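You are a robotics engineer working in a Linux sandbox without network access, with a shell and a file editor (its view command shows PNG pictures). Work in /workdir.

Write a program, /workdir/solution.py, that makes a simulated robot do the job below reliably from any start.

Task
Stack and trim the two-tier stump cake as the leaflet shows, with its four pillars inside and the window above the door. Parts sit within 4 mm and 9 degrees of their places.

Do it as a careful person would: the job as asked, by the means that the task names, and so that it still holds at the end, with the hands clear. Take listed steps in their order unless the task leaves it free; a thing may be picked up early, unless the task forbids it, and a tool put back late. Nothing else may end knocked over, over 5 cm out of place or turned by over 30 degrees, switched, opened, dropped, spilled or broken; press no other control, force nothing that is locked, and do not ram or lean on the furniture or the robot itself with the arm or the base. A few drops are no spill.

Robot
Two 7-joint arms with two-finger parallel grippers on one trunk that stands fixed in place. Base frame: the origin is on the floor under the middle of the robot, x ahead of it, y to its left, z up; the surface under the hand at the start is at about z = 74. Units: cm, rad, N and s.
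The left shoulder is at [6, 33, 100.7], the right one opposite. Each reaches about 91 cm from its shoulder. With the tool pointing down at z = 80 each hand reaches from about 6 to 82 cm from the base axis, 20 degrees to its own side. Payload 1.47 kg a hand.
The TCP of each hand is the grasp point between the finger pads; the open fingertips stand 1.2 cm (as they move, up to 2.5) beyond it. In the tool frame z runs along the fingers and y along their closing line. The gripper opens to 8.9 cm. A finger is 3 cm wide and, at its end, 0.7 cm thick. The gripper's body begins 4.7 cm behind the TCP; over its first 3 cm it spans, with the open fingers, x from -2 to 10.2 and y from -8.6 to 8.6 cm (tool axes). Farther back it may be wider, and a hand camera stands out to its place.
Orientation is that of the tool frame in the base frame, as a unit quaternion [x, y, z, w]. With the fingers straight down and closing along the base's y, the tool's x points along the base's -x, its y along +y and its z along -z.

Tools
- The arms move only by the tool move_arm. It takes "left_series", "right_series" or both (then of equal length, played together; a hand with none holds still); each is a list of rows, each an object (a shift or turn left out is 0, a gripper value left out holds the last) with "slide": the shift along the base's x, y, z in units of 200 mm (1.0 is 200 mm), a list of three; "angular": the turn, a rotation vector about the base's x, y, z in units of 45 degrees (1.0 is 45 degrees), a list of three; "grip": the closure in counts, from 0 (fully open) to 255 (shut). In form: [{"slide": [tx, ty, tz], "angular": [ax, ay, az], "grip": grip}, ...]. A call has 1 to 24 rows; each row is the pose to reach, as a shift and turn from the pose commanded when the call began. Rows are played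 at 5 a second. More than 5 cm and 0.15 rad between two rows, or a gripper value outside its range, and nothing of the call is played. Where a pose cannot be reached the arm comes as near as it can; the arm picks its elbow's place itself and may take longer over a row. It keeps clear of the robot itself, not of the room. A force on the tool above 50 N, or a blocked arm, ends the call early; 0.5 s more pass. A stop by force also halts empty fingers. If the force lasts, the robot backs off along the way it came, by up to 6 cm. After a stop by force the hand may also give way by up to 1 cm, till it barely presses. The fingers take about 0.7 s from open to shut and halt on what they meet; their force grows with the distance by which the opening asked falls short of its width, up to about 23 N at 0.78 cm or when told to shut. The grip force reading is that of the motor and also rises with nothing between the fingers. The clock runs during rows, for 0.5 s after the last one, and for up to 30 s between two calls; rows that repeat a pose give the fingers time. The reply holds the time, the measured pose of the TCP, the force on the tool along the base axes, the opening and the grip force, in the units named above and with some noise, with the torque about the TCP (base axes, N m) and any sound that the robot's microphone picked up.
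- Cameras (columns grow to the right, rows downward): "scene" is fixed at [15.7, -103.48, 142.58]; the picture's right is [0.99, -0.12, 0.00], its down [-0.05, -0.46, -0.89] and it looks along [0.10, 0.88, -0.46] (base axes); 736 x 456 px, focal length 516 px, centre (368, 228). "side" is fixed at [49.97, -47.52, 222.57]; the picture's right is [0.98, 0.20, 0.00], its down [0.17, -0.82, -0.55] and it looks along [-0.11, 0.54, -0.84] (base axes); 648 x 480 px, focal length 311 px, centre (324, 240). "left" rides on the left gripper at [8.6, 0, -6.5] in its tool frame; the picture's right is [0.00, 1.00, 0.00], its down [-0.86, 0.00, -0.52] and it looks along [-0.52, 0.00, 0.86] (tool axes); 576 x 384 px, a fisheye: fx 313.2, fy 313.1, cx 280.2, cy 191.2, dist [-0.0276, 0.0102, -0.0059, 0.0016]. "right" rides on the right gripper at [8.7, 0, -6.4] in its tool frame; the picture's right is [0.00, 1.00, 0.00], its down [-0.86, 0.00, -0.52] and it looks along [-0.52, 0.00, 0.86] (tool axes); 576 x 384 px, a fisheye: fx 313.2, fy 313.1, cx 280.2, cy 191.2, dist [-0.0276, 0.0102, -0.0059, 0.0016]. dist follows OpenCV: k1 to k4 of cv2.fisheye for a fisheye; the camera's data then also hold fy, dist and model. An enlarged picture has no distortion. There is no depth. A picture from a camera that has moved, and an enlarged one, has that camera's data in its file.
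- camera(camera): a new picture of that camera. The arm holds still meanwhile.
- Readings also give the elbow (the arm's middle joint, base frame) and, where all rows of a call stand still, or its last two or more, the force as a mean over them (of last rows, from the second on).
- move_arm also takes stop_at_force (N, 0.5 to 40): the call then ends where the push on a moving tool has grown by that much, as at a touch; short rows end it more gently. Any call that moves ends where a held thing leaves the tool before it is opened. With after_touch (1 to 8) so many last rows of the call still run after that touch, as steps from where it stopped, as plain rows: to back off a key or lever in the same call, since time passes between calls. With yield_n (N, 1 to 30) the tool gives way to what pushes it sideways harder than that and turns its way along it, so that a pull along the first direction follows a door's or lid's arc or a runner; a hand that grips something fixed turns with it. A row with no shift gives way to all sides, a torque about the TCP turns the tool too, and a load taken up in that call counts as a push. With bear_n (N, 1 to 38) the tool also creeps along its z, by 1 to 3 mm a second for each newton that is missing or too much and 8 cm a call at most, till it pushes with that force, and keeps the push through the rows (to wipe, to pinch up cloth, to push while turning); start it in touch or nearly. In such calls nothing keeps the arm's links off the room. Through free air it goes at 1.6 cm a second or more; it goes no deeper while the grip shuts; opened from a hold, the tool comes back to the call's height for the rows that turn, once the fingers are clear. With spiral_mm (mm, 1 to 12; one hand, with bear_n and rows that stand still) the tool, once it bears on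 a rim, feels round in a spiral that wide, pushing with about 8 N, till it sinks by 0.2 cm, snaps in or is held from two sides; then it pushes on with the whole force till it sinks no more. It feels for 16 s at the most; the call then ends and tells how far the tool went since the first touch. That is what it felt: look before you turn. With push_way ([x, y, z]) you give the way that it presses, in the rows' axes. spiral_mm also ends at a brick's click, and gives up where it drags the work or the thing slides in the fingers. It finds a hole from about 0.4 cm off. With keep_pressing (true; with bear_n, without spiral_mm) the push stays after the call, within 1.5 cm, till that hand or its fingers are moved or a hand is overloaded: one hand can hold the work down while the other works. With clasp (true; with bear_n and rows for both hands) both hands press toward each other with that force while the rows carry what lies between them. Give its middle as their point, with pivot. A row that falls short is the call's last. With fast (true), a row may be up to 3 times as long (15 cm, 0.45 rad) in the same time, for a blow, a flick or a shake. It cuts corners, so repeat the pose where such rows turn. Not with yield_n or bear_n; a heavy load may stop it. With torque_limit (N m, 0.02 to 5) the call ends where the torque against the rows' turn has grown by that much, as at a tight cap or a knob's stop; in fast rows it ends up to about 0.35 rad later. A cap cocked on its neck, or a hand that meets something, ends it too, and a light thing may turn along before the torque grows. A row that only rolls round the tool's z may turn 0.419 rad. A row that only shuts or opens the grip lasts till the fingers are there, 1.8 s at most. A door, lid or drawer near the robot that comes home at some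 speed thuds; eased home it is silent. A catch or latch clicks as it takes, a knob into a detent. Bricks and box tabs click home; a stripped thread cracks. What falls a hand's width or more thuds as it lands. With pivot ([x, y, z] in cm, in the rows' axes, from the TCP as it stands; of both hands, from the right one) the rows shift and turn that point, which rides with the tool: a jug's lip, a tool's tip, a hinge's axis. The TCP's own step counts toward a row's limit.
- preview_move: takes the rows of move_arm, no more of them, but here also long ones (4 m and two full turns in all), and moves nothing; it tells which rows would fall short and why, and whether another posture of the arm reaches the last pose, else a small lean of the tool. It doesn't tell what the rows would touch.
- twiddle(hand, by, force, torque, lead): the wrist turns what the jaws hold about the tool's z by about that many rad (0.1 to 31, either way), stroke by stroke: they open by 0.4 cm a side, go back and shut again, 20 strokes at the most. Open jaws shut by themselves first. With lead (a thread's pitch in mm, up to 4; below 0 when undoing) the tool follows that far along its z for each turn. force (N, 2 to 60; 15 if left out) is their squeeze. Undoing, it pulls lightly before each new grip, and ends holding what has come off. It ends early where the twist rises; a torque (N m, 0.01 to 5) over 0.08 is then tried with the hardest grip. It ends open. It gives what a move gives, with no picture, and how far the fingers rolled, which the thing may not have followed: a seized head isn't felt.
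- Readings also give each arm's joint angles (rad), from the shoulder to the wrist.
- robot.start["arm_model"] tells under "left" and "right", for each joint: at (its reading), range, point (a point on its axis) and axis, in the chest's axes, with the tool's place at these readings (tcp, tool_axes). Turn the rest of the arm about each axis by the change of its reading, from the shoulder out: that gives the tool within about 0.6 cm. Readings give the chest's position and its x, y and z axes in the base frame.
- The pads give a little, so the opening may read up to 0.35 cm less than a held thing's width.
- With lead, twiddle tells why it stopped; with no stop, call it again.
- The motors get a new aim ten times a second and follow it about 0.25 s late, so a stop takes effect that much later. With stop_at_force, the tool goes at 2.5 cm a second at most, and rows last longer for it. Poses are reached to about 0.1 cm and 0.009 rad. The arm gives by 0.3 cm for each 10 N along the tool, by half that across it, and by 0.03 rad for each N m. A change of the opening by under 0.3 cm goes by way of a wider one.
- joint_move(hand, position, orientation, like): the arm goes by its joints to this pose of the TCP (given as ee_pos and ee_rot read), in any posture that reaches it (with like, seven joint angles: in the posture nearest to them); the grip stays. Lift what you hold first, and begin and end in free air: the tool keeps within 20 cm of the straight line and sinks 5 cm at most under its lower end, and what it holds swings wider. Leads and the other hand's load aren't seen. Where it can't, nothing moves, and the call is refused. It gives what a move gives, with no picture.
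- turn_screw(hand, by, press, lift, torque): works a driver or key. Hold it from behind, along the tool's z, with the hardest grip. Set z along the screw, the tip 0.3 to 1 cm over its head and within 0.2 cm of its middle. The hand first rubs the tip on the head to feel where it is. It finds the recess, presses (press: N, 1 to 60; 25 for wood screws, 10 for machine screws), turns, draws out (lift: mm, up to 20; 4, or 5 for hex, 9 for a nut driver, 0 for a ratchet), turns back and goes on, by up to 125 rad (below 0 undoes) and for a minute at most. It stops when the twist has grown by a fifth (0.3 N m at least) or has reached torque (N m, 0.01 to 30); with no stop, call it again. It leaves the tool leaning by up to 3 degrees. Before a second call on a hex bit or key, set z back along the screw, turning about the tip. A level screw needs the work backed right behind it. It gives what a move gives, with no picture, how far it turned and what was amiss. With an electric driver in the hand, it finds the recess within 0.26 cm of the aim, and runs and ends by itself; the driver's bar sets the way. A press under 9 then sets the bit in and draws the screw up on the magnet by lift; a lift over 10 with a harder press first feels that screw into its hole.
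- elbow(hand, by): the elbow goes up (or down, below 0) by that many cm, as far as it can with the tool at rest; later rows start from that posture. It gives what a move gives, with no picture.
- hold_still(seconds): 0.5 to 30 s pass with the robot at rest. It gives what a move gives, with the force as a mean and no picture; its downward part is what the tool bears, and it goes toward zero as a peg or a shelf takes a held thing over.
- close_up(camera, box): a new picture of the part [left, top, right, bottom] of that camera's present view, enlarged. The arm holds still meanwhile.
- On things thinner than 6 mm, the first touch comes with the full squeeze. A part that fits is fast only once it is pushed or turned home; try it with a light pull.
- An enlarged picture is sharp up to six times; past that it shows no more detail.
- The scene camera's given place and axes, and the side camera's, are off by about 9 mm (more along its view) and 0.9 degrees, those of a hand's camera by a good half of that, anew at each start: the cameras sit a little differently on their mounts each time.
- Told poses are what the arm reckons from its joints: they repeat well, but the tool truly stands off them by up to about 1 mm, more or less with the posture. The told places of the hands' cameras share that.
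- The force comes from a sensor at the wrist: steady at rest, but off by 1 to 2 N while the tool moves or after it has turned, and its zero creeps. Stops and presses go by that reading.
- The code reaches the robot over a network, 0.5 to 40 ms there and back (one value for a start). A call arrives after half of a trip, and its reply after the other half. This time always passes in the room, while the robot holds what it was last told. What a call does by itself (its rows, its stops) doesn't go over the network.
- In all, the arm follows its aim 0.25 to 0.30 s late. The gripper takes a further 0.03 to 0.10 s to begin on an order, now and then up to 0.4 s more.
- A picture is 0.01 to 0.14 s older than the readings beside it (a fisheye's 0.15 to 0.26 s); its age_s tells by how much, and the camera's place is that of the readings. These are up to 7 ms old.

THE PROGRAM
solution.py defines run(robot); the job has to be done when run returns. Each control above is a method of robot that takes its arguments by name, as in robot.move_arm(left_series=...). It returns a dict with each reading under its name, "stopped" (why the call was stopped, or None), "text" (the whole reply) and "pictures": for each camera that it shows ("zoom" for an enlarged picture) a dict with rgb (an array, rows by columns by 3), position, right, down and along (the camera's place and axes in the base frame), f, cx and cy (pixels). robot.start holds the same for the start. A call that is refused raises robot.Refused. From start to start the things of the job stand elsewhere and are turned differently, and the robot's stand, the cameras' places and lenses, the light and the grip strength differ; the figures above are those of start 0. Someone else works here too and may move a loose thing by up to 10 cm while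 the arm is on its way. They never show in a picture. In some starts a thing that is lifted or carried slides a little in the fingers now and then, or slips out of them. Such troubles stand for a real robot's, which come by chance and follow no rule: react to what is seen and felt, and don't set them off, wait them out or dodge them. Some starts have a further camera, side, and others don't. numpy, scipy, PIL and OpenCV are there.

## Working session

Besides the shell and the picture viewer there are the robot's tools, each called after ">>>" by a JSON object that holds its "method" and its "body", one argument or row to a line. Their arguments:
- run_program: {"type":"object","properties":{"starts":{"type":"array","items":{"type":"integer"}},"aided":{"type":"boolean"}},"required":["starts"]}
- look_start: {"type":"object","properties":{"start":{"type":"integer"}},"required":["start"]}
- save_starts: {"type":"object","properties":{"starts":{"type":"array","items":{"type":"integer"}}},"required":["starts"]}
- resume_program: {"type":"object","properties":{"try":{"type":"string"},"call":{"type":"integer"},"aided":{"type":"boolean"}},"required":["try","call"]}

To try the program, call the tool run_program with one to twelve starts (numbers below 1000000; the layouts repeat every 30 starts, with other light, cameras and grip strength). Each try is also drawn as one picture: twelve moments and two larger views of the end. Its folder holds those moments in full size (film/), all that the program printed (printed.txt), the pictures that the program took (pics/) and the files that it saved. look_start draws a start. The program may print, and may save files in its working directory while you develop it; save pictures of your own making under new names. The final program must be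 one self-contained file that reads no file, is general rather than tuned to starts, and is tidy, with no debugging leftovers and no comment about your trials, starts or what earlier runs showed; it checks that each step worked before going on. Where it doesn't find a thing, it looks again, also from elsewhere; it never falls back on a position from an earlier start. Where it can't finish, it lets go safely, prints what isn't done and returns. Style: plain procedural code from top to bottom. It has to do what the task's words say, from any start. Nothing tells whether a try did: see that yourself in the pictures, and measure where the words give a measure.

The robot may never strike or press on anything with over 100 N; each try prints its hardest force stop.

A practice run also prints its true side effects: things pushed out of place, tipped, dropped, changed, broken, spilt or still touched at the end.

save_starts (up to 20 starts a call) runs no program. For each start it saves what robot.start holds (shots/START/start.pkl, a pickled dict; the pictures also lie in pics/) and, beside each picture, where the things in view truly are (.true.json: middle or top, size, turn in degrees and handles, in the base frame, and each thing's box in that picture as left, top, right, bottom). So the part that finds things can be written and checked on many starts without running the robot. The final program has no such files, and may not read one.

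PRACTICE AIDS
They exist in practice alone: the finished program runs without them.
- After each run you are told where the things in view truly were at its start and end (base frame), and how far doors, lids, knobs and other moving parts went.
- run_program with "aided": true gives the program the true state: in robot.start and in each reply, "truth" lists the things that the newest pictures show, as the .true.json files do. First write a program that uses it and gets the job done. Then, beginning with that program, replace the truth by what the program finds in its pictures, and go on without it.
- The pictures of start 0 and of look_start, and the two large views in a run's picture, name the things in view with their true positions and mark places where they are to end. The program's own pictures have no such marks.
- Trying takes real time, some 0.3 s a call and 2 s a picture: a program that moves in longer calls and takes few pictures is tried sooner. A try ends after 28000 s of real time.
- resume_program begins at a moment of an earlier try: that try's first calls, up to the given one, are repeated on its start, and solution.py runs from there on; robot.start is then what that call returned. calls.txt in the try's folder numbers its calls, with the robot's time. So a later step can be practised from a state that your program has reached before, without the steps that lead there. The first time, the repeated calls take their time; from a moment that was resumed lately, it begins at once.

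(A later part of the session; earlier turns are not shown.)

```bash
cd /workdir/dev && cat src/c_arm.py src/d_find.py
```

```text
# ---------------------------------------------------------------- the arms

def call(control, **arguments):
    reply = getattr(state["robot"], control)(**arguments)
    state["readings"].update(reply)
    return reply


def tool_of(hand):
    pose = shift(*(state["readings"][hand + "_ee_pos"] + state["offset"][hand]))
    pose[:3, :3] = Rotation.from_quat(state["readings"][hand + "_ee_rot"]).as_matrix()
    return pose


def joints_of(hand):
    return np.array(state["readings"][hand + "_joint angles"], float)


def opening_of(hand):
    return float(np.clip(state["readings"][hand + "_opening"], 0, FULL_OPEN))


def read_arm(start, hand):
    """The arm's joints as screws in the base frame."""
    model, chest = start["arm_model"][hand], shift(*start["chest position"])
    chest[:3, :3] = np.transpose(start["chest axes"])
    axes = np.array(model["axis"]) @ chest[:3, :3].T
    axes /= norm(axes, axis=1, keepdims=True)
    points, screws, tool = apply(chest, model["point"]), np.zeros((7, 4, 4)), shift(*model["tcp"])
    screws[:, :3, :3] = [np.cross(np.eye(3), axis) for axis in axes]
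    screws[:, :3, 3] = np.cross(points, axes)
    tool[:3, :3] = Rotation.from_matrix(np.transpose(model["tool_axes"])).as_matrix()
    return dict(axes=axes, points=points, screws=screws, tool=chest @ tool,
                at=np.array(model["at"]), limits=np.array(model["range"]).T)


def forward(hand, joints):
    """Tool poses, joint places and joint axes for rows of joint angles."""
    arm = state["arm"][hand]
    pose, points, axes = np.tile(np.eye(4), (len(joints), 1, 1)), [], []
    for k, screw in enumerate(arm["screws"]):
        points.append(pose[:, :3, :3] @ arm["points"][k] + pose[:, :3, 3])
        axes.append(pose[:, :3, :3] @ arm["axes"][k])
        angle = (joints[:, k] - arm["at"][k])[:, None, None]
        pose = pose @ (np.eye(4) + np.sin(angle) * screw + (1 - np.cos(angle)) * (screw @ screw))
    return pose @ arm["tool"], np.stack(points, 1), np.stack(axes, 1)


def postures(hand, poses, like=None):
    """Elbow-up joint angles for tool poses, and how awkward each is (infinite if out of reach)."""
    arm, poses = state["arm"][hand], np.array(poses)
    low, high = arm["limits"]
    joints = np.tile([0, 0, 0, 1.8, 0, 1.5, 0] if like is None else like, (len(poses), 1))
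    if like is None:
        wrist = poses[:, :3, 3] - 20 * poses[:, :3, 2] - arm["points"][0]
        joints[:, 0] = np.arctan2(wrist[:, 1], np.maximum(wrist[:, 0], 5)) * np.sign(arm["axes"][0, 2])
    rest, ease = joints.copy(), np.array([0.1, 0, 1, 0, 0.1, 0, 0])
    for step in range(36):
        tools, points, axes = forward(hand, joints)
        rolling = step > 12 or like is not None
        error = np.hstack([(poses[:, :3, 3] - tools[:, :3, 3]) / 30,
                           np.radians(turn_of(poses @ inv(tools))) if rolling
                           else np.cross(tools[:, :3, 2], poses[:, :3, 2])])
        if step == 12 and like is None:
            joints[:, 6] += np.radians(turn_of(poses @ inv(tools)) * axes[:, 6]).sum(1)
            joints[:, 6] = (joints[:, 6] + math.pi) % (2 * math.pi) - math.pi
            continue
        slopes = np.concatenate([np.cross(axes, tools[:, None, :3, 3] - points) / 30, axes], 2)
        inward = np.clip(joints, low + 0.35, high - 0.35) - joints
        firm = 1e4 if step > 20 else 300
        normal = firm * slopes @ slopes.transpose(0, 2, 1) + np.eye(7) * (ease + 8 * (inward != 0) + 1.5)[:, None]
        push = firm * (slopes @ error[..., None])[..., 0] + ease * (rest - joints) + 8 * inward
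        change = np.linalg.solve(normal, push[..., None])[..., 0]
        joints = joints + change / np.maximum(1, abs(change).max(1, keepdims=True) / 0.35)
    margin = np.minimum(joints - low, high - joints).min(1)
    agility = np.linalg.svd(slopes, compute_uv=False)[:, -1]
    cost = 0.5 * abs(joints[:, 2]) + 6 * np.maximum(0, 0.4 - margin) + 15 * np.maximum(0, 0.25 - agility)
    return joints, np.where((norm(error, axis=1) < 0.005) & (margin > 0.12) & (agility > 0.06), cost, np.inf)


def obstacles(*skip):
    """The solids of everything known, but for the given things and what is in a hand."""
    return [body for thing in state["things"] if thing["pose"] is not None and not thing["held"]
            and not any(thing is other for other in skip) for body in placed(thing["shape"], thing["pose"])]


def arm_clearance(hand, joints, bodies):
    """Least distance from the forearm and wrist, taken as rows of balls, to the solids."""
    tools, points, _ = forward(hand, np.atleast_2d(joints))
    balls = [points[:, 3] + (points[:, 5] - points[:, 3]) * k for k in (0, 0.25, 0.5, 0.75, 1)]
    balls += [points[:, 6]] + [tools[:, :3, 3] - back * tools[:, :3, 2] for back in (17, 21, 25)]
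    return clearance(np.vstack(balls), bodies, np.repeat([6.5] * 4 + [7.0, 5.0, 4.5, 4.5, 4.5], len(tools)))


def carried_skin(hand):
    """Points on a hand as it is now, and on what it holds, in the tool's frame."""
    held = [apply(thing["held"][1], skin(piece, 1.0)) for thing in load_of(hand) for piece in thing["shape"]]
    return np.vstack([hand_skin(opening_of(hand))] + held)


def between(start, end, spacing=2.0):
    """Poses along the straight move from one pose to another."""
    move, spin = end[:3, 3] - start[:3, 3], turn_of(end @ inv(start))
    count = max(1, math.ceil(norm(move) / spacing), math.ceil(norm(spin) / spacing / 4))
    return [shift(*(start[:3, 3] + move * k / count)) @ turn(*(spin * k / count)) @ shift(*-start[:3, 3]) @ start
            for k in range(count + 1)]


def all_clear(poses, points, bodies, margin):
    return all(clearance(apply(pose, points), bodies, enough=margin) >= margin for pose in poses)


def play(hand, rows, **options):
    """Plays rows of (shift, turn) from the present pose. False if a touch or anything else stopped them."""
    rows = [dict(slide=(move / 20).tolist(), angular=(spin / 45).tolist()) for move, spin in rows]
    try:
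        return not call("move_arm", **{hand + "_series": rows}, **options)["stopped"]
    except state["robot"].Refused:
        return False


def slide(hand, goal, step=4.0, guard=None, settle=0):
    """Moves the tool straight, step cm a row, and rests for some rows. False if it was stopped.

    With guard, it stops where it meets that force.
    """
    here = tool_of(hand)
    move, spin = goal[:3, 3] - here[:3, 3], turn_of(goal @ inv(here))
    count = max(1, math.ceil(norm(move) / step), math.ceil(norm(spin) / 7))
    for done in range(0, count, 20):
        shares = [k / count for k in range(1, min(20, count - done) + 1)]
        shares += shares[-1:] * (settle if done + 20 >= count else 0)
        if not play(hand, [(move * share, spin * share) for share in shares], **({"stop_at_force": guard} if guard else {})):
            return False
    return True


def set_opening(hand, opening):
    call("move_arm", **{hand + "_series": [{"grip": round(255 * (1 - np.clip(opening / FULL_OPEN, 0, 1)))}] * 2})


def load_of(hand):
    return [thing for thing in state["things"] if thing["held"] and thing["held"][0] == hand]


def arrived(hand, goal):
    error = inv(goal) @ tool_of(hand)
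    return norm(error[:3, 3]) < 0.4 and norm(turn_of(error)) < 2


def ways_out(hand, pose, joints, points, bodies):
    """The (length, pose, joints) of free places above a pose, some nearer the middle of the arm's reach."""
    inward, margin = np.clip(48 - pose[0, 3], -9, 9), min(1.5, clearance(apply(pose, points), bodies) - 0.3)
    moves = [(0, 0, 6), (0, 0, 12), (inward / 2, 0, 8), (0, 0, 19), (inward, 0, 19)]
    ends = [shift(*move) @ pose for move in moves]
    return [(0, pose, joints)] + [(norm(move), end, angles) for move, end, angles, cost
                                  in zip(moves, ends, *postures(hand, ends, joints))
                                  if cost < np.inf and all_clear(between(pose, end), points, bodies, margin)]


def stations(hand, first, last, length, angle):
    """Joint angles and tool poses on the way between two postures, at most length and angle apart."""
    path = np.linspace(first, last, 200)
    poses = forward(hand, path)[0]
    progress = np.cumsum(np.maximum(norm(np.diff(poses[:, :3, 3], axis=0), axis=1) / length,
                                    norm(turn_of(poses[1:] @ inv(poses[:-1])), axis=1) / angle))
    marks = np.linspace(0, progress[-1], math.floor(progress[-1]) + 2)[1:]
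    picks = 1 + np.searchsorted(progress, marks).clip(0, 198)
    return path[picks], poses[picks]


def glide(hand, first, last):
    """Leads the tool gently along the path that it takes between two postures."""
    poses = stations(hand, first, last, 2.5, 6)[1]
    for done in range(0, len(poses), 24):
        here = tool_of(hand)
        if not play(hand, [(pose[:3, 3] - here[:3, 3], turn_of(pose @ inv(here))) for pose in poses[done:done + 24]]):
            return False
    return True


def swing(hand, first, last):
    """Takes the arm by its joints between two postures, in hops so short that it keeps to that path."""
    for joints, pose in zip(*stations(hand, first, last, 32, 150)):
        try:
            if call("joint_move", hand=hand, position=(pose[:3, 3] - state["offset"][hand]).tolist(),
                    orientation=Rotation.from_matrix(pose[:3, :3]).as_quat().tolist(), like=joints.tolist())["stopped"]:
                return False
        except state["robot"].Refused:
            return glide(hand, joints_of(hand), last)
    return True


def free_move(hand, goal):
    """Takes the hand to a pose through free air, lifting it on the way as needed. False if it isn't there."""
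    here, points, step = tool_of(hand), carried_skin(hand), 2.0 if load_of(hand) else 4.0
    bodies = obstacles() + placed(PALM, tool_of(HANDS[1 - HANDS.index(hand)]))
    margin = min([1.5] + [clearance(apply(pose, points), bodies) - 0.3 for pose in (here, goal)])
    (joints,), (cost,) = postures(hand, [goal])
    if cost == np.inf:
        return False
    if abs(joints - joints_of(hand)).max() < 0.4 and all_clear(between(here, goal, 1.0), points, bodies, margin):
        if not slide(hand, goal, step, settle=2):
            return False
        if arrived(hand, goal):
            return True
    routes = itertools.product(ways_out(hand, tool_of(hand), joints_of(hand), points, bodies),
                               ways_out(hand, goal, joints, points, bodies))
    for (rise, up, first), (_, down, last) in sorted(routes, key=lambda route: route[0][0] + route[1][0]):
        path = np.linspace(first, last, 3 + int(abs(first - last).max() / 0.07))
        if arm_clearance(hand, path, bodies) > 1 and all_clear(forward(hand, path)[0], points, bodies, 2.5):
            return ((not rise or slide(hand, up, step)) and (glide if load_of(hand) else swing)(hand, first, last)
                    and norm((tool_of(hand) - down)[:3, 3]) < 2 and slide(hand, goal, step, settle=2) and arrived(hand, goal))
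    return False


def park(hand):
    """Takes an idle hand up to its own side, out of the other's way."""
    side = 1 if hand == "left" else -1
    spots = [shift(33, 50 * side, 112) @ aim(heading) for heading in (-40 * side, -90 * side, 180, 90 * side)]
    if norm(tool_of(hand)[:3, 3] - spots[0][:3, 3]) > 3:
        roll = abs(postures(hand, spots)[0][:, 6] - joints_of(hand)[6])
        any(free_move(hand, spots[k]) for k in np.argsort(roll))


def travel(hand, goal):
    park(HANDS[1 - HANDS.index(hand)])
    return free_move(hand, goal)


# ---------------------------------------------------------------- looking with a hand camera

def snap(hand):
    return read_picture(hand, call("camera", camera=hand)["pictures"][hand], tool_of(hand), opening_of(hand))


def zoom(hand, points):
    """An enlarged picture of some points, or a plain one if they don't fit into it."""
    view = dict(state["first"][hand], pose=tool_of(hand) @ LENS @ state["mount"][hand])
    size = np.array(view["rgb"].shape[1::-1])
    pixels = project(view, points).clip(0, size)
    side = max(96, np.ptp(pixels, axis=0).max() + 24)
    if side > size[1] - 20:
        return snap(hand)
    corner = ((pixels.min(0) + pixels.max(0) - side) / 2).clip(0, size - side)
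    reply = call("close_up", camera=hand, box=[int(v) for v in np.r_[corner, corner + side]])
    return read_picture(hand, reply["pictures"]["zoom"], tool_of(hand), opening_of(hand))


def corners_of(shape, pose, spread=0.0):
    corners = apply(pose, np.vstack([piece["corners"] for piece in shape]))
    return (corners[:, None] + box(*[(-spread, spread)] * 2, (0,))).reshape(-1, 3) if spread else corners


def viewpoint(target, distance, heading, pitch, roll=0.0, off=19.0):
    """The tool pose that shows a point from a distance, off degrees from the way the fingers point."""
    sight = np.array([-math.sin(math.radians(off)), 0, math.cos(math.radians(off))])
    return shift(*target) @ aim(heading, pitch, roll) @ shift(*(-distance * sight - LENS[:3, 3]))


def go_to_best(hands, choices):
    """Takes a hand to the cheapest of some (cost, pose) choices that is in free air. Returns that hand."""
    ranked, bodies = [], obstacles()
    for hand in hands:
        joints, costs = postures(hand, [pose for _, pose in choices])
        costs += 0.5 * abs(joints - joints_of(hand)).max(1) + [cost for cost, _ in choices]
        ranked += [(costs[k], hand, k, joints[k]) for k in np.flatnonzero(costs < np.inf)]
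    tries = 0
    for _, hand, k, joints in sorted(ranked, key=lambda entry: entry[0]):
        if all_clear([choices[k][1]], carried_skin(hand), bodies, 3) and arm_clearance(hand, joints, bodies) > 2:
            if travel(hand, choices[k][1]):
                return hand
            tries += 1
            if tries == 6:
                break
    return None


def view(hands, points, earlier=(), skip=(), like=None):
    """An enlarged picture of some points, from a free side that adds to the earlier pictures of them.

    With like, a hand that is turned as in that pose is preferred.
    """
    middle, bodies, choices = (points.min(0) + points.max(0)) / 2, obstacles(*skip), []
    nearest = max(19, 3 * norm(points - middle, axis=1).max())
    sights = [(middle - pic["pose"][:3, 3]) / norm(middle - pic["pose"][:3, 3]) for pic in earlier]
    probes = points[::max(1, len(points) // 24)]
    loads = [thing for thing in state["things"] if thing["held"]]
    for heading, pitch, farther in itertools.product(range(0, 360, 30), (-15, 5, 22), (0, 8, 16)):
        pose = viewpoint(middle, nearest + farther, heading, pitch, off=11 if loads else 19)
        eye = apply(pose, LENS[:3, 3])
        lengths = norm(probes - eye, axis=1)
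        load = [body for thing in loads for body in placed(thing["shape"], pose @ thing["held"][1])]
        hidden = np.mean(cast(bodies + load, eye, (probes - eye) / lengths[:, None])[1] < lengths - 1.5)
        apart = min([norm((middle - eye) / norm(middle - eye) - sight) for sight in sights], default=1)
        turned = 0 if like is None else norm(turn_of(pose @ inv(like))) / 25
< truncated lines 299-373 >
...the (map, spots, weight) layers have the highest mean, and that mean."""
    best, pad, (rows, columns) = (-1.0, None), round(10 / CELL), grid.shape[:2]
    padded = [np.pad(image * weight / len(spots), pad).astype(np.float32) for image, spots, weight in layers]
    for yaw in yaws:
        total = np.zeros((rows, columns), np.float32)
        for image, (_, spots, _) in zip(padded, layers):
            for i, j in np.round(np.array(spots) @ turn(z=yaw)[:2, :2].T / CELL + pad).astype(int):
                total += image[j:j + rows, i:i + columns]
        if total.max() > best[0]:
            best = total.max(), shift(*grid.reshape(-1, 3)[total.argmax()]) @ turn(z=yaw)
    return best[1], best[0] / sum(weight for _, _, weight in layers)


def find_tier(kind, pics, grid, heights, yaws=np.arange(0, 360, 2.5)):
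    """The large or the small tier by the pattern of its holes, with its top at one of some heights."""
    found = []
    for height in heights:
        layers = [(hole_map(pics, radius, grid, height), spots, len(spots)) for spots, radius in HOLES[kind]]
        if kind == "tier":
            moss = cv2.dilate(colour_map(pics, "moss", grid, [height]), np.ones((3, 3)))
            layers.append((moss, lathe([(3.95, 0)], sides=16)[:, :2], 2))
        pose, score = best_match(layers, grid, yaws)
        found.append((shift(z=height - (TIER_HEIGHT if kind == "tier" else 0)) @ pose, score))
    return max(found, key=lambda entry: entry[1])


def find_rack(pics, grid, rack):
    """The rack, by what stands in it and by its empty holes. None if it isn't seen."""
    riders = [thing for thing in state["things"] if thing["base"] is rack]
    bodies, table = obstacles(rack, *riders), state["table"]
    layers = [(np.maximum(colour_map(pics, SHAPES[kind][0]["colour"], grid, table + np.array(heights), bodies),
                          hole_map(pics, radius, grid, table + RACK_TOP)), RACK_PLACES[kind], weight)
              for kind, heights, radius, weight in (("pillar", (4, 6, 8), 1.05, 2), ("candle", (3.5, 5, 6.3), 0.55, 3))]
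    pose, score = best_match(layers, grid, np.arange(0, 360, 2.0))
    shape = rack["shape"] + [moved(piece, inv(rack["pose"]) @ thing["pose"]) for thing in riders for piece in thing["shape"]]
    return fit(pics, shape, shift(z=table) @ pose, (1, 1, 0.01, 0.03, 0.03, 3), bodies)[0] if score > 0.35 else None


def find_leaflet(pics, cake):
    """The middle of the leaflet's lower edge: where a white sheet, 42 wide, begins behind the cake."""
    x, y = cake["pose"][:2, 3]
    grid = grid_of((x + 5, x + 40), (y - 40, y + 40), 0.5)
    layers = [from_above(pic, likeness(pic, "white"), grid, state["table"], obstacles(*things_of("room"))) for pic in pics]
    vote = np.where(np.any([seen for _, seen in layers], axis=0), np.minimum(mean_of(layers) - 0.25, 0.25), 0.0)
    sheet = np.zeros((97, 17))
    sheet[6:-6, 2:8], sheet[6:-6, 8:] = -1, 0.7
    sheet[:6, 8:] = sheet[-6:, 8:] = -2
    scores = ndimage.correlate(vote, sheet, mode="constant")[50:-50, 14:-14]
    return shift(*grid[50:-50, 14:-14].reshape(-1, 3)[scores.argmax()][:2], state["table"])


def find_boards(pics, grid):
    """The flat marble boards, as low slabs that the fingers should keep off."""
    bodies = obstacles(*things_of("board", "door", "fungus", "toadstool"))
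    grey = colour_map(pics, "white", grid, [state["table"] + 0.8], bodies) > 0.45
    grey = cv2.morphologyEx(grey.astype(np.uint8), cv2.MORPH_CLOSE, np.ones((5, 5)))
    grey = cv2.morphologyEx(grey, cv2.MORPH_OPEN, cv2.getStructuringElement(cv2.MORPH_ELLIPSE, (13, 13)))
    boards = []
    for contour in cv2.findContours(grey, cv2.RETR_EXTERNAL, cv2.CHAIN_APPROX_SIMPLE)[0]:
        (i, j), sides, yaw = cv2.minAreaRect(contour)
        a, b = (np.array(sides) + 1) * CELL / 2
        if 4 < min(a, b) < 6.5 and max(a, b) < 14:
            pose = shift(grid[0, 0, 0] + i * CELL, grid[0, 0, 1] + j * CELL, state["table"]) @ turn(z=yaw)
            boards.append((pose, [solid("board", box((-a, a), (-b, b), (0, 0.8)))]))
    return boards


def blobs(pic, kind):
    """Places of the patches in a picture that have the colour and about the size of a loose part."""
    patches = cv2.morphologyEx((likeness(pic, SHAPES[kind][0]["colour"]) > 0.5).astype(np.uint8),
                               cv2.MORPH_OPEN, np.ones((2, 2) if pic["dist"] is not None else (5, 5)))
    count, _, sizes, middles = cv2.connectedComponentsWithStats(patches)
    if count < 2:
        return []
    eye, rays = pic["pose"][:3, 3], rays_of(pic, middles[1:])
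    bodies = obstacles(*[thing for thing in things_of(*RESTING) if not thing["done"] and not thing["base"]])
    first, far = cast(bodies + pic["fingers"], eye, rays)
    found = []
    for thing in things_of(kind):
        if thing["done"] or thing["base"]:
            first[norm(np.cross(rays, apply(thing["pose"], thing["shape"][0]["middle"]) - eye), axis=1) < 2] = -1
    for ray, index, distance, pixels in zip(rays, first, far, sizes[1:, cv2.CC_STAT_AREA]):
        if 0 <= index < len(bodies) and bodies[index][1]["colour"] in ("table", "board", "plain", "dark"):
            distance -= (2.5 if kind == "door" else 1.2) / max(0.3, -ray[2])
            share = pixels * (distance / pic["f"][0]) ** 2 / RESTING[kind][0]
            if 0.2 < share < 1.9:
                found.append((eye + ray * distance, min(share, 1.0)))
    return found


def sightings(pics, kind):
    """The places where pictures show a loose part that isn't yet done, the likeliest first."""
    groups = []
    for point, weight in sorted((blob for pic in pics for blob in blobs(pic, kind)), key=lambda blob: -blob[1]):
        group = next((group for group in groups if norm(group[0][0][:2] - point[:2]) < 3), None)
        if group is None:
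            groups.append([(point, weight)])
        else:
            group.append((point, weight))
    groups.sort(key=lambda group: -sum(weight ** 2 for _, weight in group))
    return [np.average([point for point, _ in group], 0, [weight for _, weight in group]) for group in groups]


def level_spin(kind, pose):
    """A round part's pose, spun about its own axis so that its y axis is level."""
    if kind in ("door", "fungus", "tier") or tilt_of(pose) < 15:
        return pose
    return pose @ turn(z=math.degrees(math.atan2(pose[2, 1], pose[2, 0])))


def recognise(thing, pics, middle):
    """The pose of a loose part whose coloured piece is at about middle, and how well it fits."""
    shape, others = thing["shape"], obstacles(thing, *things_of("room", "board"))
    around, guesses = middle + box(*[(-4.5, 4.5)] * 2, (-1, 1)), []
    for rest in RESTING[thing["kind"]][1]:
        poses = [shift(*middle) @ turn(z=yaw) @ rest @ shift(*-shape[0]["middle"]) for yaw in range(0, 360, 15)]
        guesses += [(colour_match(pics, shape, pose, others, around), pose) for pose in poses]
    fits = []
    for _, guess in sorted(guesses, key=lambda guess: -guess[0]):
        if len(fits) < 5 and all(norm(turn_of(guess @ inv(tried))) > 35 for _, _, tried in fits):
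            pose, _ = fit(pics, shape, guess, (1, 1, 1, 25, 25, 25), others, reach=1.0)
            pose, support = fit(pics, shape, pose, (1, 1, 1, 25, 25, 25), others, reach=0.4)
            fits.append((support * colour_match(pics, shape, pose, others, around) ** 0.5, pose, guess))
    score, pose, _ = max(fits, key=lambda entry: entry[0])
    return level_spin(thing["kind"], pose), score


def inspect(thing, point):
    """Looks at a place from two or three sides and measures the loose part there. False if none is."""
    pics, normal, push = [], 0.02 * np.eye(3), 0.02 * point
    for _ in range(3):
        pic = view(HANDS, point + lathe([(5.0, 0)], sides=8), pics, skip=[thing])
        near = [place for place, _ in blobs(pic, thing["kind"]) if norm(place[:2] - point[:2]) < 4.5] if pic else []
        if not near:
            return False
        pics.append(pic)
        eye = pic["pose"][:3, 3]
        ray = min(near, key=lambda place: norm(place - point)) - eye
        across = np.eye(3) - np.outer(ray, ray) / (ray @ ray)
        normal, push = normal + across, push + across @ eye
        point = np.linalg.solve(normal, push)
        if len(pics) > 1:
            pose, score = recognise(thing, pics, point)
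            if score > (0.65 if len(pics) == 2 else 0.45):
                thing["pose"] = pose
                return True
    return False


def table_grid():
    wall = things_of("room")[0]["pose"][0, 3] + 19.5
    return grid_of((wall - 62, wall - 1), (-72, 72))


def survey():
    """Plain pictures of the whole table, from both hands."""
    wall, pics = things_of("room")[0]["pose"][0, 3] + 19.5, []
    nudge = np.array([(0, 0), (5, -7), (-4, 7)][state["surveys"] % 3])
    state["surveys"] += 1
    for hand in sorted(HANDS, key=lambda hand: abs(tool_of(hand)[1, 3])):
        side = 1 if hand == "left" else -1
        for back, across in ((42, 14), (20, 34), (42, 46)):
            target = np.r_[np.array([wall - back, across * side]) + nudge, state["table"]]
            choices = [(abs(math.sin(math.radians(heading))) * 4 + abs(pitch + 15) / 15 + (distance - 36) / 6,
                        viewpoint(target, distance, heading, pitch))
                       for heading, pitch, distance in itertools.product(range(0, 360, 20), (-15, 0, 15), (36, 42))]
            if go_to_best([hand], choices):
                pics.append(snap(hand))
    state["survey"] = pics
    return pics


def hole_places(thing):
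    return corners_of([piece for piece in thing["shape"] if piece["colour"] == "dark"], thing["pose"], 0.8)


def calibrate(hand, cake):
    """Finds how a hand's camera sits, and the cake, from pictures of its holes taken from many sides."""
    holes = np.array([(x, y, 0) for x, y in PILLAR_HOLES + TOADSTOOL_HOLES])
    ways = np.array(list(itertools.product(range(0, 360, 30), (-32, -10, 14), (-22, 0, 22), (23, 34))), float)
    marks = np.c_[np.cos(np.radians(ways[:, 0])), np.sin(np.radians(ways[:, 0])), ways[:, 1:] / (28, 28, 14)]
    used, seen = [], []
    while len(seen) < 6 and len(used) < 14:
        middle = apply(cake["pose"], (0, -0.7, 0))
        poses = [viewpoint(middle, distance, heading, pitch, roll) for heading, pitch, roll, distance in ways]
        novelty = np.min([norm(marks - marks[k], axis=1) for k in used], axis=0) if used else 0 * ways[:, 0]
        if not go_to_best([hand], list(zip(-4 * novelty, poses))):
            break
        used.append(int(np.argmin([norm(pose - tool_of(hand)) for pose in poses])))
        pic = zoom(hand, hole_places(cake))
        grid = grid_of(middle[0] + np.array([-12, 12]), middle[1] + np.array([-12, 12]))
        pose, score = find_tier("cake", [pic], grid, [middle[2]])
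        pose, support = fit([pic], cake["shape"], pose, (1, 1, 1, 3, 3, 3), reach=0.4)
        if score < 0.5 or support < 0.7 or norm(pose[:2, 3] - cake["pose"][:2, 3]) > 2.5:
            pose = find_cake([snap(hand)], 0.65)
            if pose is not None and norm(pose[:2, 3] - cake["pose"][:2, 3]) > 2.5:
                cake["pose"], seen = pose, []
            continue
        pixels = project(pic, apply(pose, holes))
        seen.append((pic, pixels, within(pic, pixels, 20) * norm(middle - pic["pose"][:3, 3]) / pic["f"][0]))
    if len(seen) < 4:
        return None

    def errors(x):
        places = apply(cake["pose"] @ shift(*x[6:9]) @ turn(z=x[9]), holes)
        misses = [(project(dict(pic, pose=pic["told"] @ motion(x[:6])), places) - pixels) * scale[:, None] / 0.04
                  for pic, pixels, scale in seen]
        return np.r_[np.ravel(misses), x[:6] / 0.5]

    best = least_squares(errors, np.zeros(10)).x
    state["mount"][hand] = motion(best[:6])
    return cake["pose"] @ shift(*best[6:9]) @ turn(z=best[9])


def find_cake(pics, least):
    """The large tier by its holes, or by the small tier's once that covers them. None if it scores too low."""
    known, top = things_of("cake")[0]["pose"], state["table"] + CAKE_HEIGHT
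    grid, yaws = grid_of((25, 85), (-36, 36)), np.arange(0, 360, 2.5)
    if known is not None:
        grid = grid_of(known[0, 3] + np.array([-20, 20]), known[1, 3] + np.array([-20, 20]))
        yaws = heading_of(known) + np.arange(-35, 36, 2.5)
    if any(tier["done"] for tier in things_of("tier")):
        pose, score = find_tier("tier", pics, grid, [top + TIER_SEAT[2, 3] + TIER_HEIGHT], yaws)
        pose = pose @ inv(TIER_SEAT)
    else:
        pose, score = find_tier("cake", pics, grid, [top], yaws)
    return pose if score > least else None


def find_ring(pics):
    """The pastry ring by its bright rim. None if it isn't seen."""
    grid = table_grid()
    rim = colour_map(pics, "white", grid, [state["table"] + 4], obstacles(*things_of("ring")))
    rim = np.sqrt(cv2.morphologyEx(rim.astype(np.float32), cv2.MORPH_TOPHAT, np.ones((5, 5))).clip(0))
    pose, score = best_match([(rim, lathe([(4.15, 0)])[:, :2], 1)], grid, [0])
    return shift(z=state["table"]) @ pose if score > 0.25 else None


def take_stock():
    """Surveys the table and notes where everything is that isn't yet on the cake."""
    pics, grid = survey(), table_grid()
    room, cake, tier, rack, ring = (things_of(kind)[0] for kind in ("room", "cake", "tier", "rack", "ring"))
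    pose = find_cake(pics, 0.65)
    if pose is not None and norm(pose[:2, 3] - cake["pose"][:2, 3]) > 1:
        move_thing(cake, pose)
    if not tier["done"] and not tier["held"]:
        heights = np.array([4, 2.5, 1] + ([CAKE_HEIGHT + 0.8] if state["surveys"] > 1 else []))
        pose, score = find_tier("tier", pics, grid, state["table"] + TIER_HEIGHT + heights)
        tier["pose"] = pose if score > 0.52 else None
        if score > 0.52 and abs(pose[2, 3] - state["table"] - 4) < 0.5:
            ring["pose"] = shift(*pose[:2, 3], state["table"])
        elif ring["pose"] is None:
            ring["pose"] = find_ring(pics)
    pose = find_rack(pics, grid, rack)
    if pose is not None:
        move_thing(rack, pose)
    if state["surveys"] == 1:
        room["pose"] = find_leaflet(pics, cake)
    state["things"] = [thing for thing in state["things"] if thing["kind"] != "board"]
    for pose, shape in find_boards(pics, grid):
        add_thing("board", pose, shape)
    for kind in RESTING:
        loose = [thing for thing in things_of(kind) if not (thing["done"] or thing["base"] or thing["held"])]
        for thing in loose:
            thing["pose"], thing["rough"] = None, True
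        found = [recognise(loose[0], [pic for pic in pics if any(norm(point - place) < 3.5 for place, _ in blobs(pic, kind))], point)
                 for point in sightings(pics, kind)[:len(loose) + 2]] if loose else []
        state["places"][kind] = [pose for pose, _ in sorted(found, key=lambda entry: -entry[1])]
        for thing in loose:
            thing["pose"] = state["places"][kind].pop(0) if state["places"][kind] else None
```

```bash
cd /workdir/dev && head -330 src/e_task.py
```

```text
# ---------------------------------------------------------------- choosing grips

# For each part: the way it goes in (its own axes), how deep, and the sideways offsets tried if it won't.
ROUND_TRIES = [(0, 0), (0.2, 0), (-0.2, 0), (0, 0.2), (0, -0.2), (0.4, 0), (-0.4, 0)]
SLOT_TRIES = [(0, 0), (0.15, 0), (-0.15, 0), (0.3, 0), (-0.3, 0), (0.45, 0)]
WAYS = {
    "pillar": ((0, 0, -1), 9.0, ROUND_TRIES),
    "tier": ((0, 0, -1), 1.0, ROUND_TRIES),
    "door": ((0, 1, 0), 2.8, SLOT_TRIES),
    "fungus": ((0, 1, 0), 2.8, SLOT_TRIES),
    "toadstool": ((0, 0, -1), 2.13, ROUND_TRIES),
    "candle": ((0, 0, -1), 2.0, ROUND_TRIES),
}
HOVER = 7.0
# The fingers are told to shut only so much beyond a part's width: cake crushes.
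SQUEEZE = {"pillar": 0.75, "tier": 0.97, "door": 0.9, "fungus": 0.8, "toadstool": 0.72, "candle": 0.65}
SOFT = 0.96  # Cake and marzipan then give to about this share of their width.


def grips_of(kind):
    """The ways to hold a part, as tool poses in its frame. Grips of a family differ only by a spin."""
    grips = []

    def add(tips, width, cost, spins=(0,), slack=1.2, lead=0.0, carry_only=False):
        family, pressed = len(grips), width if kind in RACK_PLACES else SOFT * width
        grips.extend(dict(tool=turn(z=spin) @ tips @ shift(z=-fingertip(pressed)), width=width, pressed=pressed,
                          opening=min(FULL_OPEN, width + slack), cost=cost, lead=lead, family=family,
                          carry_only=carry_only) for spin in spins)

    around = range(0, 360, 15)
    if kind in ("pillar", "candle"):
        radius, top = (0.9, 9.15) if kind == "pillar" else (0.45, 6.6)
        for pitch in (0, 12, -12):
            add(shift(z=top - 1.6) @ aim(0, pitch), 2 * radius, abs(pitch) / 8, around)
        for pitch in (45, 60):
            bite = (radius - 0.12) / (math.sin(math.radians(pitch)) + math.cos(math.radians(pitch)))
            add(shift(z=top - 1.2) @ aim(0, pitch) @ shift(1.55 - bite, 0, bite), 2 * radius, 5 + pitch / 30, around)
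    elif kind == "tier":
        for heading in around:
            if abs(abs((heading + 90) % 360 - 180) - 79) > 35:
                add(shift(z=2.8) @ aim(heading) @ shift(1.7), 8.85, 0, lead=2.2)
    elif kind == "toadstool":
        for pitch, slack in itertools.product((38, 50, 28, 62, 73), (1.2, 0.7)):
            add(shift(z=2.67) @ aim(0, pitch) @ shift(0.4, 0, 0.75), 3.2, abs(pitch - 42) / 15 + 1.2 - slack, around, slack)
        for pitch, side in itertools.product((55, 73, 90, 105, 120, 135), (1, -1)):
            if pitch <= 90:
                add(shift(z=0.4) @ aim(0, side * pitch) @ shift(z=0.3), 1.7, 1.5, around, 0.8, carry_only=True)
            add(shift(z=2.67) @ aim(0, side * pitch) @ shift(-0.7 * side * (pitch > 100), 0, 0.6), 3.2, 1, around, carry_only=True)
    elif kind == "fungus":
        for lift, slack in itertools.product((0, 0.2, 0.4), (1.2, 0.7)):
            extra = 4 * lift + 1.2 - slack
            for pitch, y, cost in ((4, -1.7, 0), (0, -1.7, 0.2), (11, -1.55, 0.8), (-8, -1.9, 0.8)):
                z = -0.42 + lift + 1.55 * math.sin(math.radians(abs(pitch)))
                add(shift(0, y, z) @ aim(90, pitch), 4.76, cost + extra, slack=slack)
            for heading, pitch in itertools.product((90, 270, 60, 120, 240, 300), (0, 20, -20)):
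                add(shift(0, -1.27, -0.42 + lift) @ aim(heading, pitch) @ shift(-0.9 * np.sign(pitch), 0, -abs(pitch) / 85),
                    4.76 if heading % 90 == 0 else 4.5, 0.5 + extra + abs(pitch) / 20, slack=slack, carry_only=True)
        for heading in (90, 270):
            add(shift(0, 1.8, -0.35) @ aim(heading), 1.58, 1.5, slack=1.0, carry_only=True)
    else:
        for pitch, slack in itertools.product((15, 10, 22, 30), (1.4, 0.8)):
            corner = shift(0, -0.08, -1.8 + 2.7 * math.tan(math.radians(pitch)))
            add(corner @ aim(90, pitch) @ shift(1.55), 3.58, abs(pitch - 15) / 10 + 1.4 - slack, slack=slack)
        for heading, pitch in itertools.product((90, 270), range(-100, 101, 20)):
            add(shift(0, -0.46, 0.2) @ aim(heading, pitch) @ shift(z=0.9), 3.58, 1, slack=1.4, carry_only=True)
        for heading in (0, 180):
            add(shift(0, -0.46, 1.0) @ aim(heading), 0.93, 1.5, carry_only=True)
    return grips


def stop_short(thing, part_pose, tool):
    """How far short of its place a part must be let go, so that the fingers stay off the cake."""
    if thing["kind"] != "pillar":
        return 0.0
    points = apply(tool, hand_skin(1.8))
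    points = points[norm(points[:, :2] - things_of("cake")[0]["pose"][:2, 3], axis=1) < 10.5]
    return max(0.0, part_pose[2, 3] + 9.35 - points[:, 2].min(initial=np.inf))


def grip_costs(thing, pose, grips, hands, placing):
    """For each hand, how awkward each grip is with the part at a pose; infinite if it can't be made."""
    way, depth, _ = WAYS[thing["kind"]]
    way = pose[:3, :3] @ way
    unsure = [other for other in state["things"] if other["kind"] == "board" or other["rough"]]
    firm = obstacles(thing, *unsure)
    table = [body for body in firm if body[1]["colour"] == "table"]
    firm = [body for body in firm if body[1]["colour"] != "table"]
    soft = [body for other in unsure if other is not thing and other["pose"] is not None
            for body in placed(other["shape"], other["pose"])]
    costs, ends = np.full(len(grips), np.inf), []
    for k, grip in enumerate(grips):
        tool = pose @ grip["tool"]
        if placing:
            tool = shift(*-way * stop_short(thing, pose, tool)) @ tool
        stations = [tool @ shift(grip["lead"], 0, -back) for back in (0, HOVER / 2, HOVER)]
        stations += [shift(*-way * (depth + 1.5)) @ pose @ grip["tool"] if placing else shift(z=6) @ tool]
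        ends += [tool, stations[2], stations[3]]
        lean = 180 - tilt_of(tool)
        if lean > 75 or (placing and grip["carry_only"]):
            continue
        opened = hand_skin(grip["opening"])
        points = np.vstack([apply(tool, hand_skin(grip["pressed"])), apply(tool, opened)])
        if clearance(points, table, enough=1) < 0.03:
            continue
        points = np.vstack([points] + [apply(station, opened) for station in stations])
        gap = clearance(points, firm, enough=1.2)
        if gap > 0.1:
            soft_gap = clearance(points, soft, enough=0.5)
            costs[k] = (2 * (1.2 - gap) + 4 * (0.5 - max(soft_gap, 0)) + 6 * (soft_gap < 0) + lean / 45
                        + (0 if placing else grip["cost"] + 2 * thing["misses"].count(grip["family"])))
    result, good = {hand: costs.copy() for hand in hands}, np.flatnonzero(costs < np.inf)
    for hand in hands if len(good) else ():
        joints, awkward = postures(hand, [ends[3 * k + n] for k in good for n in range(3)])
        for k, three, cost in zip(good, joints.reshape(-1, 3, 7), awkward.reshape(-1, 3).max(1)):
            smooth = abs(three - three[0]).max() < 0.7
            result[hand][k] += cost if cost < np.inf and smooth and arm_clearance(hand, three, firm + table) > 0.7 else np.inf
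    return result


def best_pair(grips, first, second):
    """The cheapest (cost, hand, grip, other grip) of one family that serves at two poses."""
    best = (np.inf, None, None, None)
    families = np.array([grip["family"] for grip in grips])
    for hand, family in itertools.product(first, np.unique(families)):
        members = np.flatnonzero(families == family)
        i, j = (members[costs[hand][members].argmin()] for costs in (first, second))
        cost = first[hand][i] + second[hand][j] + 0.4 * (hand != state["busy"])
        if cost < best[0]:
            best = (cost, hand, grips[i], grips[j])
    return best


def free_spots(thing):
    """Resting poses for a part on free, easily reached bits of the table, not far from where it was."""
    bodies = [body for body in obstacles(thing) if body[1]["colour"] != "table"]
    grid = table_grid()[::15, ::15].reshape(-1, 3)
    spots = [spot for spot in grid + (0, 0, state["table"] + 0.5) if spot[0] > grid[0, 0] + 8 and abs(spot[1]) < 50]
    spots = [(room - 0.1 * norm(abs(spot[:2]) - (48, 25)) - 0.04 * norm(spot - thing["pose"][:3, 3]), spot)
             for spot in spots if (room := clearance(spot[None], bodies, enough=11)) > 6]
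    rest = RESTING[thing["kind"]][1][0] if thing["kind"] in RESTING else turn()
    corners = corners_of(thing["shape"], rest)
    rest = shift(*-corners.mean(0)[:2], -0.5 - corners[:, 2].min()) @ rest
    chosen = []
    for _, spot in sorted(spots, key=lambda entry: -entry[0]):
        if len(chosen) < 2 and all(norm(spot - other) > 15 for other in chosen):
            chosen.append(spot)
    return [shift(*spot) @ turn(z=yaw) @ rest for spot in chosen for yaw in range(0, 360, 45)]


def plan_for(thing, goal):
    """The hand and grip to take a part with, where to take it, and whether that is its place.

    A part that lies awkwardly is first laid down elsewhere, turned so that it can be gripped well.
    """
    grips = grips_of(thing["kind"])
    taking, placing = grip_costs(thing, thing["pose"], grips, HANDS, False), grip_costs(thing, goal, grips, HANDS, True)
    cost, hand, grip, other = best_pair(grips, taking, placing)
    best = (cost, hand, grip, other, goal, True)
    if cost > 7 + 5 * thing["moves"] and thing["kind"] != "tier" and not thing["base"]:
        for spot in free_spots(thing):
            resting = grip_costs(thing, spot, grips, HANDS, False)
            cost, hand, grip, other = best_pair(grips, taking, resting)
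            cost += best_pair(grips, resting, placing)[0] - 2 + 5 * thing["moves"]
            if cost < best[0]:
                best = (cost, hand, grip, other, spot, False)
    cost, hand, grip, other, target, final = best
    if cost == np.inf:
        return None
    return dict(hand=hand, grip=grip, final=final, cost=cost, target=target @ other["tool"] @ inv(grip["tool"]))


# ---------------------------------------------------------------- taking and placing

def neighbours(thing):
    """What may hide a thing in a picture."""
    loads = [body for other in state["things"] if other["held"] and other is not thing
             for body in placed(other["shape"], tool_of(other["held"][0]) @ other["held"][1])]
    return loads + obstacles(thing, *things_of("room", "board"))


def upright_axes(thing, pose):
    """The base's axes at the middle of a part."""
    return shift(*apply(pose, thing["shape"][0]["middle"]))


def locate(thing):
    """Makes sure of a part's pose, looking for it anew if need be. False if it can't be found."""
    kind = thing["kind"]
    for again in range(3):
        if again:
            take_stock()
        if thing["base"] and thing["base"]["pose"][2, 3] > 0:
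            return True
        if kind == "tier" and thing["pose"] is not None and measure_tier(thing):
            return True
        while kind != "tier" and not thing["base"] and thing["pose"] is not None:
            if inspect(thing, apply(thing["pose"], thing["shape"][0]["middle"])):
                thing["rough"] = False
                return True
            thing["pose"] = state["places"][kind].pop(0) if state["places"][kind] else None
    return False


def measure_tier(tier):
    pics = []
    for _ in range(2):
        pic = view(HANDS, corners_of(tier["shape"], tier["pose"]), pics, skip=[tier])
        if not pic:
            return False
        pics.append(pic)
    x, y, z = apply(tier["pose"], (0, 0, TIER_HEIGHT))
    pose, _ = find_tier("tier", pics, grid_of((x - 5, x + 5), (y - 5, y + 5)), z + np.arange(-1.5, 1.6, 0.75))
    pose, support = fit(pics, tier["shape"], pose, (1, 1, 1, 8, 8, 8), neighbours(tier), reach=1.0)
    if support > 0.55:
        tier["pose"] = pose
    return support > 0.55


def holds(hand, grip):
    return state["readings"][hand + "_grip_force"] > 4 and abs(opening_of(hand) - grip["pressed"]) < 0.6


def let_go(hand, thing, grip):
    """Opens the fingers a little and draws the hand back."""
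    tool = tool_of(hand)
    if thing["held"]:
        thing["pose"], thing["held"] = tool @ thing["held"][1], None
    set_opening(hand, grip["opening"])
    if grip["lead"]:
        slide(hand, tool @ shift(grip["lead"]), step=0.7)
    slide(hand, tool @ shift(grip["lead"], 0, -HOVER), step=1.5, settle=2)


def grasp(thing, hand, grip):
    """Measures a part once more from just above and grips it."""
    state["busy"] = hand
    if not travel(hand, thing["pose"] @ grip["tool"] @ shift(grip["lead"], 0, -HOVER)):
        return False
    set_opening(hand, grip["opening"])
    pic = zoom(hand, corners_of(thing["shape"], thing["pose"], 1.0))
    sigma = (0.4, 0.4, 0.02, 1.5, 1.5, 0.1) if thing["base"] else (0.3, 0.3, 0.03, 0.5, 0.5, 2)
    starts = [(x, y, 0, 0, 0, 0) for x, y in ((0.8, 0), (-0.8, 0), (0, 0.8), (0, -0.8))]
    pose, support = best_fit([pic], thing["shape"], thing["pose"], sigma, neighbours(thing),
                             upright_axes(thing, thing["pose"]), starts)
    if support < 0.55:
        return False
    thing["pose"], before = pose, pose @ grip["tool"] @ shift(grip["lead"])
    free = slide(hand, before @ shift(z=-4.5), step=1.5) and slide(hand, before @ shift(z=-0.8), step=0.4, guard=4)
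    if free and not slide(hand, before, step=0.1, guard=3):
        free = (inv(before) @ tool_of(hand))[2, 3] > -0.3
        slide(hand, tool_of(hand) @ shift(z=-0.1))
    if free and grip["lead"]:
        slide(hand, tool_of(hand) @ shift(-grip["lead"]), step=0.15, guard=2.5)
        free = (inv(before) @ tool_of(hand))[0, 3] < 0.7 - grip["lead"]
    if free:
        set_opening(hand, grip["width"] - SQUEEZE[thing["kind"]])
        if state["readings"][hand + "_grip_force"] < 8:
            set_opening(hand, grip["width"] - SQUEEZE[thing["kind"]] - 0.32)
    if not free or not holds(hand, grip):
        let_go(hand, thing, grip)
        return False
    thing["held"], thing["from"], thing["base"] = (hand, inv(tool_of(hand)) @ pose), (pose, thing["base"]), None
    return True


def lift(thing):
    """Lifts a part that has been gripped; one whose tab is in the cake is drawn out first."""
    (hand, _), cake = thing["held"], things_of("cake")[0]
    tip = apply(thing["pose"], [(0, 2.7, 0)])
    if thing["kind"] in ("door", "fungus") and clearance(tip, placed(cake["shape"][:1], cake["pose"])) < 0.1:
        if not slide(hand, shift(*-3.5 * thing["pose"][:3, 1]) @ tool_of(hand), step=0.4, guard=6):
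            return False
    return slide(hand, shift(z=3) @ tool_of(hand), step=0.5, guard=10) and slide(hand, shift(z=3) @ tool_of(hand), step=1.5)


def measure_held(thing, grip):
    """Measures how a part sits in the fingers, where it may have slid. False if it isn't seen there."""
    hand, held = thing["held"]
    share = 1 if thing["kind"] in RACK_PLACES else np.clip(opening_of(hand) / grip["width"], 0.85, 1)
    shape = [moved(piece, inv(held) @ np.diag([1, share, 1, 1]) @ held) for piece in thing["shape"]]
    tool, others = tool_of(hand), neighbours(thing)
    pic, axes = zoom(hand, corners_of(shape, tool @ held, 0.8)), tool @ shift(z=fingertip(grip["pressed"]) - 0.8)
    pose, support = fit([pic], shape, tool @ held, (0.04, 0.1, 0.04, 0.4, 0.4, 1), others, 0.3, axes)
    slid = norm((inv(axes) @ pose @ inv(tool @ held) @ axes)[[0, 2], 3]) > 0.15
    if slid or support < 0.8:
        starts = [(0, 0, 0.6, 0, 0, 0), (0, 0, 0, 0, 10, 0), (0, 0, 0, 0, -10, 0), (0.6, 0, 0, 0, 0, 0), (-0.6, 0, 0, 0, 0, 0)]
        loose = best_fit([pic], shape, tool @ held, (0.2, 0.1, 0.4, 1, 5, 3), others, axes, starts)
        if loose[1] > support + (0 if slid else 0.08):
            pose, support = loose
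    if support > 0.5:
        thing["held"] = hand, inv(tool) @ pose
    return support > 0.5


def measure_base(base, grip, hand, like):
    """Looks at the holes of the tier that a held part goes onto, and corrects the cake's pose."""
    cake = things_of("cake")[0]
    known = cake["pose"]
    for again in range(3):
        if again:
            pose = find_cake([snap(hand)] if again == 1 else survey(), 0.5)
            move_thing(cake, known if pose is None else pose)
        covered = base is cake and things_of("tier")[0]["done"]
        points = corners_of(base["shape"][-2:], base["pose"], 1.0) if covered else hole_places(base)
        pic = view([hand], points, skip=[base], like=like)
        if not holds(hand, grip):
            break
        if pic:
            pose, support = fit([pic], base["shape"], base["pose"], (0.5, 0.5, 0.03, 0.05, 0.05, 1), neighbours(base))
            if support > 0.55:
                move_thing(cake, pose @ inv(base["pose"]) @ cake["pose"])
                return True
    move_thing(cake, known)
    return False


def short_by(thing, goal):
    """How far a held part still is from its place, along the way it goes in."""
    hand, held = thing["held"]
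    return (goal - tool_of(hand) @ held)[:3, 3] @ goal[:3, :3] @ WAYS[thing["kind"]][0]


def feel_in(thing, grip, goal, depth):
    """Pokes gently around a hole or slot till the held part's tip is in. Returns the tool's pose for home."""
    hand, (way, _, tries) = thing["held"][0], WAYS[thing["kind"]]
    way = goal[:3, :3] @ way
    for a, b in tries:
        if not holds(hand, grip) or not measure_held(thing, grip):
```

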